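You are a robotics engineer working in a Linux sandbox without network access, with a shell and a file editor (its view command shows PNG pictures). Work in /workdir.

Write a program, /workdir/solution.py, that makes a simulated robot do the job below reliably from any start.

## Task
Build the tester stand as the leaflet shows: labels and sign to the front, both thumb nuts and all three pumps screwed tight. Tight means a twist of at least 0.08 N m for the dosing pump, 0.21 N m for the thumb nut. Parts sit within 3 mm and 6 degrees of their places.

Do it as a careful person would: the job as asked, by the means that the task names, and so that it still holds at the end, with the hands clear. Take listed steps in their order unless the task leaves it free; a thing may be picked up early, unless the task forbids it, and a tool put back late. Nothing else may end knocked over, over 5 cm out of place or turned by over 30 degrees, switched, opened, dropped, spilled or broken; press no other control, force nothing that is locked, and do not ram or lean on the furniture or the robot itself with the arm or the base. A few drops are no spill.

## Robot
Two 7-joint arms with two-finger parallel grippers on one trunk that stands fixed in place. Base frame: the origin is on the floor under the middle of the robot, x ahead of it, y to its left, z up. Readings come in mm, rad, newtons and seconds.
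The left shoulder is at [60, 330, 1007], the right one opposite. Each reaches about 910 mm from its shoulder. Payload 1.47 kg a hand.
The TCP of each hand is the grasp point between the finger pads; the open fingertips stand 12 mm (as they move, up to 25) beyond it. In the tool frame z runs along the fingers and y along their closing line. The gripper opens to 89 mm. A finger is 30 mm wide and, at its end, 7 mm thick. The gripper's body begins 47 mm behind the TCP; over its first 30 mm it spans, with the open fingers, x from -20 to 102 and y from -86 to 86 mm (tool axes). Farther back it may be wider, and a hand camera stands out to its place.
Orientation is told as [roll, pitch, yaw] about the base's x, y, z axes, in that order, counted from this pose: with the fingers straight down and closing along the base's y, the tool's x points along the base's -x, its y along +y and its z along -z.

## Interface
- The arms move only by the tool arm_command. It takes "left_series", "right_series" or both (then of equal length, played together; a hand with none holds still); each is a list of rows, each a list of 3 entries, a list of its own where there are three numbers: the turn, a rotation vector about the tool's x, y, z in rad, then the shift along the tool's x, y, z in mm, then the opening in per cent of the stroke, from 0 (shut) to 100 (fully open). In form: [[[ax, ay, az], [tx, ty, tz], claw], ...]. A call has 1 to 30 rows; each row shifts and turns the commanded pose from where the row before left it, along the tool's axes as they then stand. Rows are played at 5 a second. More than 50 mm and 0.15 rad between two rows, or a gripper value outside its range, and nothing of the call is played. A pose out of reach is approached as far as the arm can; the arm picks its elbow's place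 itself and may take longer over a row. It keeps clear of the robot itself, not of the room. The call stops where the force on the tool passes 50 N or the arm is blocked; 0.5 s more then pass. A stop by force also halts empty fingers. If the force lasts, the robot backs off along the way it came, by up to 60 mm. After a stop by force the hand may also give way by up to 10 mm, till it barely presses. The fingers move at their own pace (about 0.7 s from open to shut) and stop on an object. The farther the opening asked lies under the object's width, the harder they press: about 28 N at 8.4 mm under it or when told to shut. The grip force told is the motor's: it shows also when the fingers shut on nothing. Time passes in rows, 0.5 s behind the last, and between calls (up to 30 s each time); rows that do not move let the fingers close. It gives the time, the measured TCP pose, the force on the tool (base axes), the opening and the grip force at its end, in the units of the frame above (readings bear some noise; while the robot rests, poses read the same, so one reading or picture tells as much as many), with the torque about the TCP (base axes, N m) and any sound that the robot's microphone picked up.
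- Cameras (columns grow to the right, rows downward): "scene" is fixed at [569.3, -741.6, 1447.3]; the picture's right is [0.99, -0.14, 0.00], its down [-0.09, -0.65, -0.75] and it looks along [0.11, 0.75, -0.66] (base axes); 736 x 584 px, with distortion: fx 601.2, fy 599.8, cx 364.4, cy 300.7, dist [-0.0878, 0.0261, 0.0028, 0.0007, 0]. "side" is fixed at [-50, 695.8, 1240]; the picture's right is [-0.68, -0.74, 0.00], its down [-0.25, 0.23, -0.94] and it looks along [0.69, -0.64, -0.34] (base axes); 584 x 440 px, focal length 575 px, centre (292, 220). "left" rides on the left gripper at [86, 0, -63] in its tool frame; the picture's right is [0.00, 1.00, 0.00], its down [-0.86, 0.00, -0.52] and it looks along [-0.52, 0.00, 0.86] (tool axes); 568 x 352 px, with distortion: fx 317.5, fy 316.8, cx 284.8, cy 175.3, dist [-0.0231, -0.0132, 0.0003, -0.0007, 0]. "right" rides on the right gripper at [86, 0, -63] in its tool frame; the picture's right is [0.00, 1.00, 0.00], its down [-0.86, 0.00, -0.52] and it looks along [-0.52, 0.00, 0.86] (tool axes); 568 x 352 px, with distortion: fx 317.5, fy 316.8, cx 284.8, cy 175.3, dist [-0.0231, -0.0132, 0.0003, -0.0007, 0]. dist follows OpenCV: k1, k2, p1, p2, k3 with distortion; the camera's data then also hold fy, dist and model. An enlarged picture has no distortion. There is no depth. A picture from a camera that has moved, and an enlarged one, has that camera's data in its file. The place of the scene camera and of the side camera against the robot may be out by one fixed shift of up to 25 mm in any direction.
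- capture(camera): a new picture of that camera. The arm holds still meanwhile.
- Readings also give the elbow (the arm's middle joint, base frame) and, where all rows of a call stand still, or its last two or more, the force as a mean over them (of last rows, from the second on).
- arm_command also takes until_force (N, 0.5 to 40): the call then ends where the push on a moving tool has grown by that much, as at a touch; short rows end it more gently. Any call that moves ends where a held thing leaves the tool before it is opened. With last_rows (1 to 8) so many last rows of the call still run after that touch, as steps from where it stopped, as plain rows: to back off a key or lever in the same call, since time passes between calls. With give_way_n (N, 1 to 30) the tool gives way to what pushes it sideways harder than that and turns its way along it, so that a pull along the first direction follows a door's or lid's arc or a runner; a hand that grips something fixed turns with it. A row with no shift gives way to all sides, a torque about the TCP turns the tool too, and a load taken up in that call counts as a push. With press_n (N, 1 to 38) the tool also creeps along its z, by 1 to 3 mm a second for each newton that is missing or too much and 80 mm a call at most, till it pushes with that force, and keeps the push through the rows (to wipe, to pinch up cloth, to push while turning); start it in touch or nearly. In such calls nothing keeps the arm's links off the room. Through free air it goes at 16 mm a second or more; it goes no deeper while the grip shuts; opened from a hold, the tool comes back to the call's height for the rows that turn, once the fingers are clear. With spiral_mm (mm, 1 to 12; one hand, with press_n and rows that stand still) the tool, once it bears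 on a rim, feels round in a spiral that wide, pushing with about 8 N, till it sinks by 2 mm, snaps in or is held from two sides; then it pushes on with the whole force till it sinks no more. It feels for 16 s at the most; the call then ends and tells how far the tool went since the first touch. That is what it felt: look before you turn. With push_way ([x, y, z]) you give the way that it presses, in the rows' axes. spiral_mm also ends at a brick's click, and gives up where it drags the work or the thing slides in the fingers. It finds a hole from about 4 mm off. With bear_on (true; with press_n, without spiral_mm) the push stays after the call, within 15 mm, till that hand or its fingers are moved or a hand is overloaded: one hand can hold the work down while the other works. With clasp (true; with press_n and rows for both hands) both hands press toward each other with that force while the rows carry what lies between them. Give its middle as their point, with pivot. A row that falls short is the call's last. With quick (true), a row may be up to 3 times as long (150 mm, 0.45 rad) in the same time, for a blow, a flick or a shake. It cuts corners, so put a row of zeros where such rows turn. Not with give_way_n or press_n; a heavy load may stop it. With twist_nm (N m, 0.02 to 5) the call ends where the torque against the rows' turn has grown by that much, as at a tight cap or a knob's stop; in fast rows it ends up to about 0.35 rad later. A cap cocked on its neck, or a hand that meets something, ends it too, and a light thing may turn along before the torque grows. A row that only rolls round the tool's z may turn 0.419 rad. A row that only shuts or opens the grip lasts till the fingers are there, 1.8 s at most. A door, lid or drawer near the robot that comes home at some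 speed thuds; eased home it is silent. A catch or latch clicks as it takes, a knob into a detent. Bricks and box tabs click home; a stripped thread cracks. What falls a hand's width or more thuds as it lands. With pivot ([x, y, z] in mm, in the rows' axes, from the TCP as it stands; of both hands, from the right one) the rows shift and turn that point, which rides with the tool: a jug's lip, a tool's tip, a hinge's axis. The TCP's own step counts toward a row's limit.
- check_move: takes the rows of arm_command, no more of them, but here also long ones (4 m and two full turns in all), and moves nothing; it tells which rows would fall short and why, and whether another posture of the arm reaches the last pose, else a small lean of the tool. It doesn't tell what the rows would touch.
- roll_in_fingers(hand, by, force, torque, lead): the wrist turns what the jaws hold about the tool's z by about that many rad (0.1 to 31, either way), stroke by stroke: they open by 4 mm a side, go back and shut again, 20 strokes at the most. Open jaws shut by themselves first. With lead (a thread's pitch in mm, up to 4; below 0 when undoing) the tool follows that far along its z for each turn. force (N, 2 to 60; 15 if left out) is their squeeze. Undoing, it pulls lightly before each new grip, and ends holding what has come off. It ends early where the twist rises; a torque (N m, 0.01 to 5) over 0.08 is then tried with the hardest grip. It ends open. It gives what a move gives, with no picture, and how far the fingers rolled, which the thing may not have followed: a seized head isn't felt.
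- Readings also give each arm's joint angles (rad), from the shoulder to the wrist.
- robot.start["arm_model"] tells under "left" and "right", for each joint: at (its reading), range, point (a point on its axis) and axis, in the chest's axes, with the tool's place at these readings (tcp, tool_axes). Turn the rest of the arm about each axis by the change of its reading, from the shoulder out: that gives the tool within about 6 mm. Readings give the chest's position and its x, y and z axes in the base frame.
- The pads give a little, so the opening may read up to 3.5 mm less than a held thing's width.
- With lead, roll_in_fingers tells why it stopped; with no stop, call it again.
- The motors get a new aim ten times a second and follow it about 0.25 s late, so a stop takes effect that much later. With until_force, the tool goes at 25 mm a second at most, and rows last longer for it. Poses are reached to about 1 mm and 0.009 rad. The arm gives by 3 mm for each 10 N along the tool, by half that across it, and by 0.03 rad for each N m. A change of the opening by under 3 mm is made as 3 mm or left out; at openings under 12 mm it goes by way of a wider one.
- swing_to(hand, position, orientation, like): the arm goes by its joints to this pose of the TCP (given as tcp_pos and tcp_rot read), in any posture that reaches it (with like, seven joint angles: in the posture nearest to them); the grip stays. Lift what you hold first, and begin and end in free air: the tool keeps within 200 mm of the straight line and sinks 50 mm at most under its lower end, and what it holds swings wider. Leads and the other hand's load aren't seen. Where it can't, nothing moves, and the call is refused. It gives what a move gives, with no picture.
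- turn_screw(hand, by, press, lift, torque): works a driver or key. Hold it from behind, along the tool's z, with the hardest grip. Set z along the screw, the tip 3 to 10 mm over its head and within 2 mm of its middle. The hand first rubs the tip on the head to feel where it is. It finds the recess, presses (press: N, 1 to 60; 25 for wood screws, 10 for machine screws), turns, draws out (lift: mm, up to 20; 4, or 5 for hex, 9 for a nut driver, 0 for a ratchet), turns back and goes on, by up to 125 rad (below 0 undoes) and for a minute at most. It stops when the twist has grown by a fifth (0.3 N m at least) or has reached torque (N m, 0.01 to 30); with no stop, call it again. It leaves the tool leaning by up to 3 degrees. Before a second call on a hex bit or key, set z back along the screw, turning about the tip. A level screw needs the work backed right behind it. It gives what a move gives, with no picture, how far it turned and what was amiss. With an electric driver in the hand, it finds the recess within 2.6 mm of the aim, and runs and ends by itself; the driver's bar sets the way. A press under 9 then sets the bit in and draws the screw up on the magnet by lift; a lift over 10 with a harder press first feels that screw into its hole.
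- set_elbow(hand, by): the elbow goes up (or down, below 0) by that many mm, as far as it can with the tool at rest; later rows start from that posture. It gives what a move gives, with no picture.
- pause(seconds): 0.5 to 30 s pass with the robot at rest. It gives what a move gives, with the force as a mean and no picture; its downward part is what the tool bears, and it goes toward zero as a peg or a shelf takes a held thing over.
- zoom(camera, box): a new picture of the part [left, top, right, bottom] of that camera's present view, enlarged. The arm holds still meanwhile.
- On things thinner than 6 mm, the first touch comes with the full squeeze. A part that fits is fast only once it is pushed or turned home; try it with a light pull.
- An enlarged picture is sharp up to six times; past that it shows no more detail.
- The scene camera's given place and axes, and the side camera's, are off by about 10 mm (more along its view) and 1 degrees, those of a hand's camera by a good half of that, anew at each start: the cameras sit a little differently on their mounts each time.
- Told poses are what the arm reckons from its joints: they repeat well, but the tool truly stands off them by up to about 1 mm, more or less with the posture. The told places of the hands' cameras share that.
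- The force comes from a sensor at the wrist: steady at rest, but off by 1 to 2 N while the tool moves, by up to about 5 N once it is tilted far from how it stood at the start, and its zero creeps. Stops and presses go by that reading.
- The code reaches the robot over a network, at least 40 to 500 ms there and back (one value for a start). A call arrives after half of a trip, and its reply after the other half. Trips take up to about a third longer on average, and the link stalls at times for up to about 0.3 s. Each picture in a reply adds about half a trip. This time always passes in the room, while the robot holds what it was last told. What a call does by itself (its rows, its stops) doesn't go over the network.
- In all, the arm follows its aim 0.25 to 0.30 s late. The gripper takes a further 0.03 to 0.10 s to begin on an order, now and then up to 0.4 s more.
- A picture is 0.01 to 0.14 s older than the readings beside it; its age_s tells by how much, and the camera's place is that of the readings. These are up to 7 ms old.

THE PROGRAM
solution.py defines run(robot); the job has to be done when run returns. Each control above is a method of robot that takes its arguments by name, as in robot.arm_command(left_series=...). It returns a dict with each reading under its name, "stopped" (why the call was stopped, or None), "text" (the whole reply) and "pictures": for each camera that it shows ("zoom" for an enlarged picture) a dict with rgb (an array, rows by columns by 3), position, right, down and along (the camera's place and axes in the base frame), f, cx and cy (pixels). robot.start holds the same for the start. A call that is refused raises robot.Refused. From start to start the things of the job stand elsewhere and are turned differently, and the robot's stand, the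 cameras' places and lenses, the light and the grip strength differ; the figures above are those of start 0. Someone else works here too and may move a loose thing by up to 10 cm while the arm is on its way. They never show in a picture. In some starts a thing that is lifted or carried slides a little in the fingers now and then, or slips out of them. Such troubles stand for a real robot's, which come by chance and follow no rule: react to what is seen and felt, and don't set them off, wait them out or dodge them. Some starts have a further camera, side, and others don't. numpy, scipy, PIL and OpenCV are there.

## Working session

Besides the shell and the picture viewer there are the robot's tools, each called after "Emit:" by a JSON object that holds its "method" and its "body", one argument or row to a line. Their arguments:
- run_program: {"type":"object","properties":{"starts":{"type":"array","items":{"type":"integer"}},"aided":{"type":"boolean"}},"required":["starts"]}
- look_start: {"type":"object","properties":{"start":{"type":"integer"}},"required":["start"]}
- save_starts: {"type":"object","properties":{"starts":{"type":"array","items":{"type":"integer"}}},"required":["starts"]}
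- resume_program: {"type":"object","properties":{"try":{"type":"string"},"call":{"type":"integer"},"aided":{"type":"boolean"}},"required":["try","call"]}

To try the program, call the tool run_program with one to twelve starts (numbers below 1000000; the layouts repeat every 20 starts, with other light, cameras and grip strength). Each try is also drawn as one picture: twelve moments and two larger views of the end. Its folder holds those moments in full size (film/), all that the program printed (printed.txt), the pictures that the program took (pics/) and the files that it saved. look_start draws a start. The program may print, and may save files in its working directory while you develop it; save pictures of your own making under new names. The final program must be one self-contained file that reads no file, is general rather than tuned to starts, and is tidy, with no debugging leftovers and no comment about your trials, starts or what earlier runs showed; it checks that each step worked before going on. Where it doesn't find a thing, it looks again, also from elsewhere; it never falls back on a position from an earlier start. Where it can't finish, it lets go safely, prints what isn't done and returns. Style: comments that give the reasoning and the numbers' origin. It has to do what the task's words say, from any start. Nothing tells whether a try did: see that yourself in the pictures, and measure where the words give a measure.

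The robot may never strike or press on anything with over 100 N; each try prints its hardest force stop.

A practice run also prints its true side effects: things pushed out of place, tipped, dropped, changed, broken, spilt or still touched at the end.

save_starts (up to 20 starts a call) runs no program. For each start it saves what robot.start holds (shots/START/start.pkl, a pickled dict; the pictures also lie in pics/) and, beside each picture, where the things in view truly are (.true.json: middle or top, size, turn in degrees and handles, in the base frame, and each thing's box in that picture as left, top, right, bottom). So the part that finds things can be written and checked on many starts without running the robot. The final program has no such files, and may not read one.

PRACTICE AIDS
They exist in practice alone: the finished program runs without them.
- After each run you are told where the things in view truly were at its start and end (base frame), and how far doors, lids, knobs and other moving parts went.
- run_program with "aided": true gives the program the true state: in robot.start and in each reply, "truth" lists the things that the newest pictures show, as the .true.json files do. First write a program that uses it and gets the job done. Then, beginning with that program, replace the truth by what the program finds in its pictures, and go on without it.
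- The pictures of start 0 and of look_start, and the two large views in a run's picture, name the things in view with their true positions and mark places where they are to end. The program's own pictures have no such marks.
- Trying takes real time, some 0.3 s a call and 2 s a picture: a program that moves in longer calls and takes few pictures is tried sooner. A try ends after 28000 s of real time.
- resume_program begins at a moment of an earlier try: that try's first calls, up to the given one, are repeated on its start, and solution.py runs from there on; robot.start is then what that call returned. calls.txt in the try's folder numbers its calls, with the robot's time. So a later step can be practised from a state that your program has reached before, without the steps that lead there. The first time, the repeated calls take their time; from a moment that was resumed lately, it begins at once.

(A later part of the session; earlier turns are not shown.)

```bash
cd /workdir && cat dev/final.sh dev/b.sh && wc src/* && ls
```

```text
#!/bin/bash
cd /workdir; cat src/*.py | grep -vP '^\s*note\(' > solution.py; python3 -c "import solution" && wc -l solution.py; grep -n "note(" solution.py
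#!/bin/bash
cd /workdir; cat src/*.py dev/wrap.py "$@" > solution.py; python3 -c "import solution" && wc -l solution.py
    98    310   2465 src/a_geom.py
   391   2529  19153 src/b_vision.py
   295   2176  14168 src/c_parts.py
   216   1379  10847 src/d_arm.py
   339   2577  19201 src/e_find.py
   279   1911  15671 src/f_scene.py
   600   3934  32324 src/g_job.py
  2218  14816 113829 total
dev
pics
runs
shots
solution.py
src
start0
```

```bash
cd /workdir && cat src/g_job.py
```

```text
# --------------------------------------------------------------------------------------------
# The job
# --------------------------------------------------------------------------------------------

TRIES = 10
FIT = 2.2               # mm by which the opening may miss a held part's width; a nut's corners make 1.6
SHORT = 3.0             # mm by which a part may miss its seat: the task's limit
APPROACH = 70.0         # height above a grip at which the tips clear the part and the camera has it in the middle


class Job(Scene):
    def __init__(self, robot):
        super().__init__(robot)
        self.flaws = []         # what is amiss but doesn't hold up the later steps

    # Choosing hand and grip

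    def room(self, part, hand, grip, place):
        """The gap (mm) that a hand has when it comes down to this grip with the part at `place`.

        It is 0 if the arm can't get there or can't lift the part out of its seat.
        """
        tool, foot = place @ grip, grip.inv(part.foot)
        if tool.R[2, 2] > -0.4:     # not from above
            return 0.0
        if not (hand.manages(tool, part.play, foot) and hand.manages(tool.up(part.depth + 5), 3.5, foot)):
            return 0.0
        return self.clearances(hand, [tool.drawn(h) for h in (0, 25, 50)], part.opening, part, loaded=False).min()

    def spots(self, part):
        """Poses in which a part can be put aside: on its fixture, or where the bench's front has most room."""
        others, body = [t for t in self.things() if t is not part], surface(part.solids, 8.0)
        points = at_height(grid((20, 20), (460, 20)) + vec(FRONT + 70, 0), self.bench)
        merits = np.min([t.distance(points + 10 * EZ) for t in others], 0).clip(0, 100)
        merits -= 0.05 * np.linalg.norm(points - part.place().p, axis=1)
        spots = [part.home @ Pose(R=rz(yaw)) for yaw in range(0, 360, part.refit)] if part.refit else []
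        for _ in range(4):
            point = points[merits.argmax()]
            merits[np.linalg.norm(points - point, axis=1) < 110] = -np.inf
            for rest in part.rests:
                for yaw in range(0, 360, 45):
                    spot = Pose(point, rz(yaw)) @ rest.shifted(-rest(part.middle) * vec(1, 1, 0))
                    if spot(body)[:, 0].min() > FRONT + 15 and min(t.distance(spot(body)).min() for t in others) > 15:
                        spots.append(spot)
        return spots

    def plan(self, part, goals):
        """The next move on the shortest way to one of the goals: a hand, a grip, and the goal or a spot on the way; or None."""
        start = part.place()
        hands = sorted(self.hands, key=lambda h: np.linalg.norm(h.shoulder - start.p))
        usual, odd = ([(hand, grip) for grip in grips for hand in hands if part.failures[hand, grip] < 2] for grips in part.holds)
        room = functools.lru_cache(maxsize=None)(lambda hold, place: self.room(part, *hold, place))

        def choices():
            """The ways to hold it where it is, in groups from the best to the worst."""
            if part.holder in self.hands:
                yield [(part.holder, part.pose.inv)]
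                return
            for holds in (usual, odd):
                for gap in (5.0, 1.5, 0.8):
                    yield [hold for hold in holds if room(hold, start) > gap]

        places, spots = goals, None
        while places:
            for holds in choices():
                for place in places:
                    for hold in holds:
                        if room(hold, place) > 0.8:
                            return *hold, place
            onward = [hold for hold in usual + odd if any(room(hold, place) > 0.8 for place in places)]
            spots = self.spots(part) if spots is None else [spot for spot in spots if spot not in places]
            places = [spot for spot in spots if any(room(hold, spot) > 1.5 for hold in onward)]
        return None

    def drag_plan(self, part):
        """A hand, its pose with the shut fingers on top of the part, and a free way of 50 mm toward the most room."""
        others, body = [t for t in self.things() if t is not part], part.place()(part.body)
        centre = body.mean(0)
        top = vec(*centre[:2], body[np.linalg.norm((body - centre)[:, :2], axis=1) < 12, 2].max())

        def gaps(points):
            return np.min([t.distance(points) for t in others], 0)

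        ways = [rz(yaw) @ EX * 50 for yaw in range(0, 360, 15)]
        ways.sort(key=lambda way: -gaps(at_height((body + way)[:, :2], self.bench + 8)).clip(None, 40).mean())
        for way in ways:
            if (centre + way)[0] > FRONT + 45 and gaps(body + 2 * EZ + np.linspace(0.2, 1, 9)[:, None, None] * way).min() > -0.5:
                for lean, yaw, hand in itertools.product((0, -20, 20, -40), range(0, 360, 45), self.hands):
                    tool = Pose(top, hand_axes(yaw, lean)) @ Pose((0, 0, -tip_reach(0)))
                    poses = [tool.up(APPROACH)] + [tool.shifted(share * way) for share in np.linspace(0, 1, 5)]
                    if all(map(hand.reaches, poses)) and self.clearances(hand, poses, 0, part).min() > 2:
                        return hand, tool, way
        raise Trouble("no hand can bring the %s from where it is to its place" % part.name)

    def drag(self, part):
        """Draw a part out of a place that is too tight for the fingers. The pads grip it better than the bench does."""
        part.failures.clear()
        try:
            hand, tool, way = self.drag_plan(part)
            note("drag", hand.name, tool, way)
            hand.opening = 0.0
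            self.travel(hand, tool.up(APPROACH))
            if hand.feel(tool.up(-6)):
                hand.go(hand.pose.shifted(way), step=5.0, press_n=5.0, push_way=(hand.pose.R.T @ -EZ).tolist())
            hand.move(hand.pose.up(APPROACH), step=20.0)
        finally:
            part.lost = True

    def fetch(self, part, seats, above=0.0):
        """Get the part into a hand that can take it to a seat, setting it down on the way if need be. Gives that seat."""
        goals = [self.base.pose @ seat.up(above) for seat in seats]
        for _ in range(5):
            if part.lost:
                self.locate(part)
            move = self.plan(part, goals)
            if move is None and part.holder in self.hands:      # it can't be put down either, so it has to go in leaning
                return seats[0]
            if move is None and not part.rests:     # more room wouldn't help: it is too wide to be taken off the bench
                raise Hopeless("the fingers can't get at the %s as it lies" % part.name)
            if move is None:
                self.drag(part)
                continue
            hand, grip, place = move
            note("plan", part.name, hand.name, "grip", grip, "tool", part.place() @ grip, "to", place, place @ grip)
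            if part.holder is not hand:
                try:
                    self.pick(part, hand, grip)
                except Trouble:
                    part.failures[hand, grip] += 1
                    raise
            if place in goals:
                return seats[goals.index(place)]
            self.set_down(part, place)
        raise Trouble("the %s does not get any nearer to its place" % part.name)

    # Taking up and setting down

    def pick(self, part, hand, grip):
        part.holder, part.pose = None, part.place()
        hand.opening = STROKE       # out of the camera's way
        self.travel(hand, (part.pose @ grip).drawn(APPROACH))
        # It may have been moved since it was last seen.
        turns = np.linspace(-18, 18, 13) if part.period or part.pose.tilt > 45 else (0,)
        shots, others = [hand.look()], self.things()
        if not recognised(shots, part, others, self.bench, home_in(shots, part, part.pose, turns, others, span=4.5)):
            part.lost = True
            raise Trouble("the %s is not where it was" % part.name)
        tool = part.pose @ grip
        hand.set_opening(part.opening)
        hand.move(tool.drawn(APPROACH - 15))
        if hand.feel(tool):
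            part.lost = True
            raise Trouble("the fingers met something above the %s" % part.name)
        self.take_hold(hand, part, grip)
        if hand.feel(tool.up(part.depth + 8), 12.0):        # the stand would move at 15 N
            self.let_go(part, None, part.place())
            raise Trouble("the %s does not come free" % part.name)

    def take_hold(self, hand, part, grip):
        hand.idle = hand.moment[2]
        hand.set_opening(part.width - 12)       # 8.4 mm under the width gives the full squeeze
        if abs(hand.width - part.width) > FIT:
            part.lost = True
            raise Trouble("the fingers shut to %.1f mm on the %s" % (hand.width, part.name))
        hand.load, part.holder, part.pose = part, hand, grip.inv

    def align(self, shots):
        """Fit the stand to the first shot and the others to the stand: each arm errs by up to 1 mm with its posture."""
        def fitted():
            frees = [Free(self.base, "pose", (1.5, 1.5, 0.5, 0, 0, 0.4))]
            frees += [Free(shot, "tool", (1.5, 1.5, 1.5, 0.2, 0.2, 0.2)) for shot in shots[1:]]
            return agreement(fit([(shot, thing) for shot in shots for thing in self.stand()], frees, self.things(), (4, 2, 2)))

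        if not shots:
            raise Trouble("no hand gets to where it sees the stand")
        shots = [shot for shot in shots if in_view(shot, self.base, [])[1].mean() > 0.05]       # a leaning hand may look past it
        if not shots or fitted() > SURE:
            return
        # It is loose on the bench and may have been pushed, by up to 10 cm.
        near, kept = fitted(), self.base.pose
        turned = [Pose(kept.p, rz(yaw) @ kept.R) for yaw in np.linspace(-30, 30, 21)]
        search(shots, self.base, turned, grid((105, 3), (105, 3), (0, 1)), self.things(), blur=2.5)
        home_in(shots, self.base, self.base.pose, np.linspace(-2, 2, 5), self.things(), span=4.5)
        if fitted() < max(near + 0.1, SURE):
            self.base.pose = kept
            if near < 0.8 * SURE:
                raise Trouble("the stand can't be made out")

    def sight(self, part, closely):
        """Measure how a held part sits in the fingers, against the stand.

        The pads fix all but its slide and its turn between them. Its own hand's picture tells little of
        depth, so in doubt the other hand looks too, and the part is searched for in case it has slid far.
        """
        hand, held, others = part.holder, part.pose, self.things()
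        shots, spread = [hand.look()], (2, 0.2, 1.5, 0, part.sway, 0)
        self.align(shots)
        if not closely and refine(shots, part, others, spread, (8, 4, 2, 2)) > 0.75:
            return
        part.pose = held
        for yaw, slope, distance in ((20, 60, 290), (20, 72, 340), (50, 50, 340), (50, 35, 400)):
            if len(shots) == 1:
                shots += self.view(part.place()(part.middle) - EZ * part.depth / 2, yaw * hand.side, slope, distance)
        self.park(self.other(hand))
        self.align(shots)
        spread = (2, 0.3, 2, 0.2, max(part.sway, 1.0), 0.2)
        best, kept = refine(shots, part, others, spread, (5, 3, 2, 2)), part.pose
        # A little first, then as far as the pads, 36 mm long, can keep it. The wider search has to fit clearly better.
        for stages in (((14, 12, 1.5),), ((48, 36, 3.0), (4, 4.5, 1.5))):
            part.pose = held
            for angle, slide, step in stages:
                leans = [Pose(R=ry(lean)) @ part.pose for lean in grid((angle, step * 4 / 3))[:, 0]]
                search(shots, part, leans, grid((slide, step), (0, 1), (slide, step)), others, blur=0.85 * step)
            share = refine(shots, part, others, spread)
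            if share > best + 0.08 and recognised(shots, part, others, self.bench, share):
                best, kept = share, part.pose
        part.pose = kept
        if best < SURE:
            part.pose, part.misses = held, part.misses + 1
            raise Trouble("the %s does not look as it should in the fingers" % part.name)
        if np.linalg.norm(kept(part.corners) - held(part.corners), axis=1).max() > 12:      # the way has to be planned anew
            raise Trouble("the %s has slid in the fingers" % part.name)

    def let_go(self, part, holder, pose, rise=APPROACH):
        hand = part.holder
        hand.set_opening(part.opening)
        hand.load, part.holder, part.pose = None, holder, pose
        if isinstance(part, Pump) and hand.pose.tilt > 30:      # its nozzle may stand out above a finger
            hand.move(hand.pose @ Pose((0, 0, -30)), step=10.0)
        if rise:
            hand.move(hand.pose.drawn(rise), step=20.0)

    def set_down(self, part, spot):
        """Stand a held part on a spot. It may tip or roll when it is let go, so it has to be looked for afterwards."""
        tool, at_home = spot @ part.pose.inv, np.allclose(spot.p, part.home.p)
        self.travel(part.holder, tool.up(25 + part.depth * at_home))
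        if at_home:
            self.lower(part, self.base.pose.inv @ spot, tool.up(-5))
        else:
            part.holder.feel(tool.up(-5))
        self.let_go(part, None, spot)
        part.lost = True

    def put_aside(self, part):
        """Put a held part back into its fixture, or else wherever there is room."""
        spots = self.spots(part) or [part.home]
        self.set_down(part, max(spots, key=lambda spot: min(self.room(part, part.holder, part.pose.inv, spot), 1.5)))

    def height(self, part, seat):
        """How far a held part's foot is above where it is when the part sits in a seat."""
        return (part.place()(part.foot) - (self.base.pose @ seat)(part.foot))[2]

    def lower(self, part, seat, tool):
        """Bring a held part down into a seat, the tool toward this pose, and make sure that it has got there."""
        hand = part.holder
        hand.feel(tool)
        if self.height(part, seat) > part.rim / 2:      # it bears on a rim: the seats have 1 mm of play at most
            note("spiral", part.name, round(self.height(part, seat), 1))
            hand.press(6.0, spiral_mm=3.0)
        short = self.height(part, seat)
        note("short", part.name, round(short, 1))
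        if short > part.rim / 2:
            part.misses += 1
            raise Trouble("the %s stopped %.1f mm above its seat" % (part.name, short))

    def insert(self, part, seats, above=0.0):
        """Fetch a part and lower it into one of the seats, or onto a thread that takes `above` it. Gives the seat."""
        if part.holder in self.hands and part.misses % 3 == 2:      # a new grip may do what this one has twice failed in
            part.misses += 1
            self.put_aside(part)
        seat = self.fetch(part, seats, above)
        hand = part.holder

        def tool(height):
            return (self.base.pose @ seat @ part.pose.inv).up(above + height)

        self.travel(hand, tool(part.depth + 30))        # high enough for a part that has slid down in the fingers
< truncated lines 280-327 >
...in its seat" % part.name)
        if isinstance(part, Bottle):
            part.holder, part.pose = None, part.place()
            self.read_label(part, shots)
            if abs(wrap(part.pose.yaw - self.base.pose.yaw)) > 45:
                raise Trouble("the label of the %s is not to the front" % part.name)
            part.holder, part.pose = self.base, seat

    # Screwing

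    def arc(self, hand, part, tool):
        """The widest span of the last joint (from, to) over which the open hand can turn round a part."""
        rolls = np.linspace(-ROLL_LIMIT + 3, ROLL_LIMIT - 3, 34)
        poses = [hand.eased(Pose(tool.p, rz(roll - hand.roll(tool)) @ tool.R)) for roll in rolls]
        free = np.r_[False, self.clearances(hand, poses, part.opening, part, loaded=False) > 1.0, False]
        changes = np.flatnonzero(np.diff(free)).reshape(-1, 2)
        if not len(changes):
            raise Trouble("there is no room to turn the %s" % part.name)
        first, end = max(changes, key=lambda c: c[1] - c[0])
        return rolls[first + (first > 0)], rolls[end - 1 - (end < len(rolls))]

    def take_straight(self, hand, part, seat, roll):
        """Take a part that sits on its thread along its axis, the last joint as near under `roll` as the part allows."""
        thread = part.thread

        def tool():
            any_way = Pose((self.base.pose @ seat).p) @ part.grip((0, 0, thread.tips), part.place().yaw + thread.facet)
            back = thread.symmetry * math.floor((roll - hand.roll(any_way)) / thread.symmetry)
            return Pose(any_way.p, rz(back) @ any_way.R)

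        hand.opening = part.opening
        if np.linalg.norm((hand.pose(hand.foot()) - tool().p)[:2]) < 5 and hand.pose.tilt < 5:
            hand.twist(hand.roll(hand.pose) - hand.roll(tool()), 23.0)
        else:
            self.travel(hand, tool().up(APPROACH))
            self.align([hand.look()])
        if thread.lift:
            hand.move(tool().up(thread.lift - 5))
            if hand.feel(tool()):
                raise Trouble("the fingers met something above the %s" % part.name)
        else:
            hand.move(tool())
        self.take_hold(hand, part, part.place().inv @ hand.pose)

    def screwing_hand(self, part, seat):
        tool = Pose((self.base.pose @ seat).p) @ part.grip((0, 0, part.thread.tips), 180)
        hand = min(self.hands, key=lambda h: (h.load is not part, h.stretch(tool) + 3 * (h in self.parked)))
        return hand, *self.arc(hand, part, tool)

    def nozzle(self, pump):
        """Measure the yaw of a pump on its bottle.

        It is black against black when seen end on, or from behind with the tray beyond it. A yaw far from
        where the hand has left it needs a second view.
        """
        put, shots, side = pump.pose, [], -1 if pump.pose.p[1] > 0 else 1
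        for way in sorted((75 * side, -75 * side, 0), key=lambda way: abs(wrap(way - put.yaw, 180)) < 40):
            shots += self.view(pump.place()((0, 0, 34)), way, 45, 180)
            if shots:
                self.align(shots)
                share = home_in(shots, pump, put, np.arange(-180, 180, 4), self.things(), span=1.5)
                yaw, pump.pose = pump.pose.yaw, put
                note("nozzle", round(yaw, 1), round(share, 2))
                if share > SURE and (abs(wrap(yaw - put.yaw)) < 15 or len(shots) > 1):
                    pump.pose = Pose(put.p, rz(yaw))
                    return yaw
        raise Trouble("the nozzle of the %s can't be made out" % pump.name)

    def leave_on_thread(self, part, seat, height, rise):
        self.let_go(part, self.base, Pose(seat.up(height).p, rz(part.place().yaw - self.base.pose.yaw)), rise)

    def face_front(self, pump, seat):
        """Turn a loose pump on its neck till the nozzle points to the front: it comes tight after two full turns."""
        thread, (hand, low, high) = pump.thread, self.screwing_hand(pump, seat)
        for _ in range(4):
            yaw = self.nozzle(pump) - 1.5       # tightening takes it that much farther
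            if abs(yaw) < 3:
                return
            self.take_straight(hand, pump, seat, min((yaw + thread.symmetry) / 2, high))
            down, roll = hand.pose, hand.roll(hand.pose)
            fast = hand.feel(down.up(4), 6.0)       # lifted, or its thread would take while it is turned
            if not fast:
                hand.twist(np.clip(yaw, roll - high, roll - low), thread.pace)
            self.lower(pump, seat.up(thread.start), Pose(down.p, hand.pose.R))
            self.leave_on_thread(pump, seat, thread.start, APPROACH)
            if fast:
                return

    def unscrew(self, pump, seat):
        """Undo a pump, and an eighth of a turn more, so that it rests loose on its neck."""
        thread, (hand, low, high) = pump.thread, self.screwing_hand(pump, seat)
        left = thread.length + 45
        while left > 1:
            self.take_straight(hand, pump, seat, low + thread.symmetry)
            stroke = min(left, thread.span, high - hand.roll(hand.pose))
            hand.twist(-stroke, thread.pace, press_n=2.0)       # the light push makes the hand follow it up
            left -= stroke
            self.leave_on_thread(pump, seat, thread.start * max(1 - left / thread.length, 0), thread.lift)

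    def stroke(self, hand, thread, end, first):
        """Turn a held part till the last joint is at `end`, pressing lightly. True once it is tight."""
        wait = 4 * first        # the thread takes only under a push, which has to build up
        while hand.roll(hand.pose) > end + 5:
            stopped = hand.twist(hand.roll(hand.pose) - end, thread.pace, wait, press_n=4.0, twist_nm=thread.snug)
            wait = 0
            if stopped and "torque grew" not in stopped:
                raise Trouble("the %s hand stopped: %s" % (hand.name, stopped))
            if stopped:
                # The stop may be a jolt. A tight thread keeps up its torque through further small steps.
                torques = [0.0, 0.0]
                while len(torques) < 10 and torques[-2] < thread.tight and hand.roll(hand.pose) > end - 3:
                    hand.twist(2.3, 2.3)
                    torques = sorted(torques + [hand.moment[2] - hand.idle])
                if torques[-2] > thread.enough:
                    return True
        return False

    def screw(self, part, seat):
        """Screw a part tight that sits on its thread, held or not, and let go of it."""
        thread, (hand, low, high) = part.thread, self.screwing_hand(part, seat)
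        turned = 0.0
        while turned < 1.6 * thread.length:
            if not hand.load:
                self.take_straight(hand, part, seat, high + 2)
            before, tight = hand.roll(hand.pose), False
            try:
                if not turned:
                    hand.press(4.0)
                tight = self.stroke(hand, thread, max(low, before - thread.span), first=not turned)
            finally:        # whatever happens, the hand must not rise with it: it would lift the stand
                turned += before - hand.roll(hand.pose)
                rest = 0.0 if tight else thread.start * max(1 - turned / thread.length, 0)
                note("stroke", part.name, self.base.pose.inv @ part.place(), round(turned), tight)
                self.leave_on_thread(part, seat, rest, APPROACH if tight else thread.lift)
            if tight:
                note("TIGHT", part.name, "turned", round(turned), "yaw", round(part.pose.yaw))
                return self.check(part)
        part.holder, part.pose, part.lost = None, part.place(), True        # it can't be on its thread: look how it lies
        raise Trouble("the %s does not come tight" % part.name)

    def fit_nut(self, nut, seats):
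        if nut.holder is not self.base:     # else an earlier try got it onto its thread
            seat = self.insert(nut, seats, nut.thread.start)
            if nut.pose.tilt > 1.5:         # it has to be taken straight to be turned
                self.let_go(nut, self.base, seat.up(nut.thread.start))
        if nut.holder is self.base:
            self.check(nut)
        self.screw(nut, seats[0])

    def fit_pump(self, pump, seats):
        if pump.holder is not self.base:
            seat = self.insert(pump, seats, pump.thread.start)
            self.let_go(pump, self.base, seat.up(pump.thread.start))
        self.check(pump)
        for tries_left in reversed(range(6)):
            self.face_front(pump, seats[0])
            self.screw(pump, seats[0])
            if abs(self.nozzle(pump)) < 5:      # the task's 6 degrees, less the measure's error
                return
            if tries_left:      # its thread took late
                self.unscrew(pump, seats[0])
        self.flaws.append("a pump's nozzle points %.0f degrees off the front" % abs(pump.pose.yaw))

    # The sign

    def slot_in(self, sign, seat):
        """The slot is only 0.6 mm wider and longer than the sign, so a corner goes in first and finds the end."""
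        self.fetch(sign, [seat])
        hand = sign.holder

        def tool(x, y, height, lean):
            """With the corner this far from its place, and the bottom edge rising from it by `lean` degrees."""
            corner = Pose(sign.foot)
            return self.base.pose @ seat @ corner @ Pose((x, y, height), rx(lean)) @ corner.inv @ sign.pose.inv

        self.travel(hand, tool(0, 4, 32, 3))
        self.sight(sign, closely=True)
        for x in (0, 1.5, -1.5, 3, -3):
            hand.move(tool(x, 4, 20, 3), step=10.0)
            if not hand.feel(tool(x, 4, 11, 3), 3.0):
                break
        else:
            raise Trouble("the corner of the sign does not find the slot")
        hand.move(tool(x, -1, 11, 3), step=2.0)
        hand.feel(tool(0, -1, -3, 1), 3.0)
        short = self.height(sign, seat)
        note("short", sign.name, x, round(short, 1))
        if short > SHORT:
            raise Trouble("the sign stopped %.1f mm above its seat" % short)
        self.let_go(sign, self.base, seat)

    def set_upright(self, sign, seat):
        """Nudge the sign upright. Where its foot has slid across the slot's play, it leans with its middle 5 mm off.

        A finger brings it to just short of upright, from where it sinks against the other wall. That may
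        jolt its foot across again, so it is measured after each nudge.
        """
        sign.holder, sign.pose, gap = self.base, seat, 14.0      # leaning, its top is 10 mm off
        astride = self.base.pose @ seat @ sign.grip((0, 37, 171), 90, -50)
        hand = min(self.hands, key=lambda h: h.stretch(astride))
        hand.opening = 2 * gap + sign.width
        self.travel(hand, astride.up(40))
        hand.move(astride, step=10.0)
        for short in (1.0, 1.5, 0.5, 0.0, 2.0, -0.5) * 3:       # varied by the arm's error
            hand.play([hand.pose] * 10)
            leans = [seat @ Pose(R=ry(lean)) for lean in np.linspace(-4, 4, 33)]
            off = standing_out(hand.look(), sign, leans)(sign.middle)[0] - seat.p[0]
            note("lean", round(off, 1))
            if abs(off) < SHORT - 1.2:      # the measure is good to about a millimetre
                break
            way = self.base.pose.R[:, 0] * -np.sign(off)
            hand.move(astride.shifted(way * (gap - short)), step=1.0)
            hand.move(astride, step=3.0)
        hand.move(astride.up(APPROACH), step=20.0)

    def locate_sign(self, sign):
        """Find the sign anew. If it has come down on its edge, it is too tall for the views that are aimed at the bench."""
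        below, top = Pose((*sign.place().p[:2], self.bench + FLOOR)), Pose((0, 0, 140))     # the stand may hide all but its top
        sign.holder, sign.pose, sign.lost = None, below, False
        shots, others = [shot for yaw in (25, -25) for shot in self.view(below(sign.middle), yaw, 60, 330)], self.things()
        leans = [below @ top @ Pose(R=rx(along) @ ry(across)) @ top.inv for along, across in grid((12, 4), (20, 4))]
        search(shots, sign, leans, grid((40, 4), (60, 4), (20, 4)), others, blur=3.4)
        if not recognised(shots, sign, others, self.bench, refine(shots, sign, others, (4, 4, 4, 3, 3, 3), (8, 5, 3, 2, 2))):
            self.locate(sign)
        if sign.pose.R[0, 0] < 0:       # its outline is the same from behind, but it doesn't turn round in so short a fall
            sign.pose = sign.pose @ Pose(R=rz(180))

    def fit_sign(self, sign, seat):
        if sign.lost:
            self.locate_sign(sign)
        off = (self.base.pose @ seat).inv @ sign.place()
        if sign.holder in self.hands or np.linalg.norm(off.p) > 2 * SHORT or off.tilt > 6:
            self.slot_in(sign, seat)
        self.set_upright(sign, seat)
        self.check(sign)

    def steps(self):
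        """The leaflet's steps in their order: the part, what is done with it, and where."""
        yield self.tray, self.put_in, [Pose((RECESS, 0, FLOOR), rz(yaw)) for yaw in (0, 180)]
        # The nearest bottle first, so that none is carried over another.
        for colour in sorted(POCKETS, key=lambda c: np.linalg.norm(self.bottles[c].pose.p - self.base.pose.p)):
            yield self.bottles[colour], self.put_in, [Pose((ROW, POCKETS[colour], FLOOR))]
        yield self.plate, self.put_in, [Pose((ROW, 0, SHOULDER), rz(yaw)) for yaw in (0, 180)]
        yaws = sorted(range(-180, 180, 30), key=abs)
        for nut, y in zip(sorted(self.nuts, key=lambda n: n.place().p[1]), STUDS):
            yield nut, self.fit_nut, [Pose((ROW, y, SHOULDER + 5), rz(yaw)) for yaw in yaws]
        for pump, y in zip(sorted(self.pumps, key=lambda p: p.place().p[1]), sorted(POCKETS.values())):
            yield pump, self.fit_pump, [Pose((ROW, y, FLOOR + NECK_TOP - 11), rz(yaw)) for yaw in yaws]
        yield self.sign, self.fit_sign, Pose((SLOT, 0, FLOOR))

    def withdraw(self):
        """Put aside what a hand still holds, and take both hands out of the way."""
        for hand in sorted(self.hands, key=lambda h: not h.load):
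            try:
                if hand.load:
                    self.put_aside(hand.load)
                self.park(hand)
            except (Trouble, hand.robot.Refused) as trouble:
                print("the %s hand is not out of the way: %s" % (hand.name, trouble))


def run(robot):
    job, steps = Job(robot), None
    try:
        job.survey()
        steps = list(job.steps())
        while steps:
            job.persist(*steps[0])
            steps.pop(0)
        print("All parts are in, but %s." % "; ".join(job.flaws) if job.flaws else "The stand is built.")
    except (Trouble, Hopeless, robot.Refused) as trouble:
        # Later steps build on earlier ones, so none is taken out of turn.
        print("Given up: %s. Not done: %s." % (trouble, ", ".join(step[0].name for step in steps) if steps else "every step"))
    job.withdraw()
```

```bash
cd /workdir && sed -n 272,330p src/g_job.py
```

```text
            self.put_aside(part)
        seat = self.fetch(part, seats, above)
        hand = part.holder

        def tool(height):
            return (self.base.pose @ seat @ part.pose.inv).up(above + height)

        self.travel(hand, tool(part.depth + 30))        # high enough for a part that has slid down in the fingers
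        self.sight(part, closely=part.misses > 0)
        hand.settle(tool(part.depth + 3))
        self.lower(part, seat.up(above), tool(-3))
        return seat

    def recover(self, part):
        """After trouble: bring the hands up into free air, and note whether the part is still held."""
        for hand in self.hands:
            if hand not in self.parked:
                hand.check_load()
                if not hand.load and hand.opening < part.opening:
                    hand.set_opening(part.opening)
                if hand.pose(hand.foot())[2] < self.bench + 170:
                    hand.go(hand.pose.up(part.depth + 10) if hand.load else hand.pose.drawn(APPROACH), step=15.0)
                hand.check_load()

    def persist(self, part, step, *arguments):
        """Do a step of the leaflet, looking afresh and trying again when something goes wrong."""
        for _ in range(TRIES):
            try:
                return step(part, *arguments)
            except Trouble as trouble:
                print("trouble:", trouble)
                self.recover(part)
        raise Hopeless("the %s could not be fitted" % part.name)

    def put_in(self, part, seats):
        seat = self.insert(part, seats)
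        self.let_go(part, self.base, seat)
        self.check(part)

    def check(self, part):
        """Look at a part that has been let go, in doubt from more sides. It has to be where it was put."""
        seat, shots = part.pose, []
        for yaw in (0, 40, -40):
            shots += self.view(part.place()(part.middle), yaw, 55, 260)
            self.align(shots)
            others, spread = self.things(), (1.5, 1.5, 3, 2, part.play, 4 * (part.period > 0))
            part.lost = not recognised(shots, part, others, self.bench, refine(shots, part, others, spread, (5, 3, 2)))
            seen, part.pose = part.place(), seat
            off = np.linalg.norm((seen(part.middle) - part.place()(part.middle))[:2])
            rise = (seen(part.corners) - part.place()(part.corners))[:, 2].max()
            note("check", part.name, part.lost, round(off, 1), round(rise, 1), part.place().inv @ seen)
            if not part.lost and max(off, rise) < SHORT:
                break
        else:
            part.holder, part.pose = None, seen
            raise Trouble("the %s is not in its seat" % part.name)
        if isinstance(part, Bottle):
            part.holder, part.pose = None, part.place()
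            self.read_label(part, shots)
```

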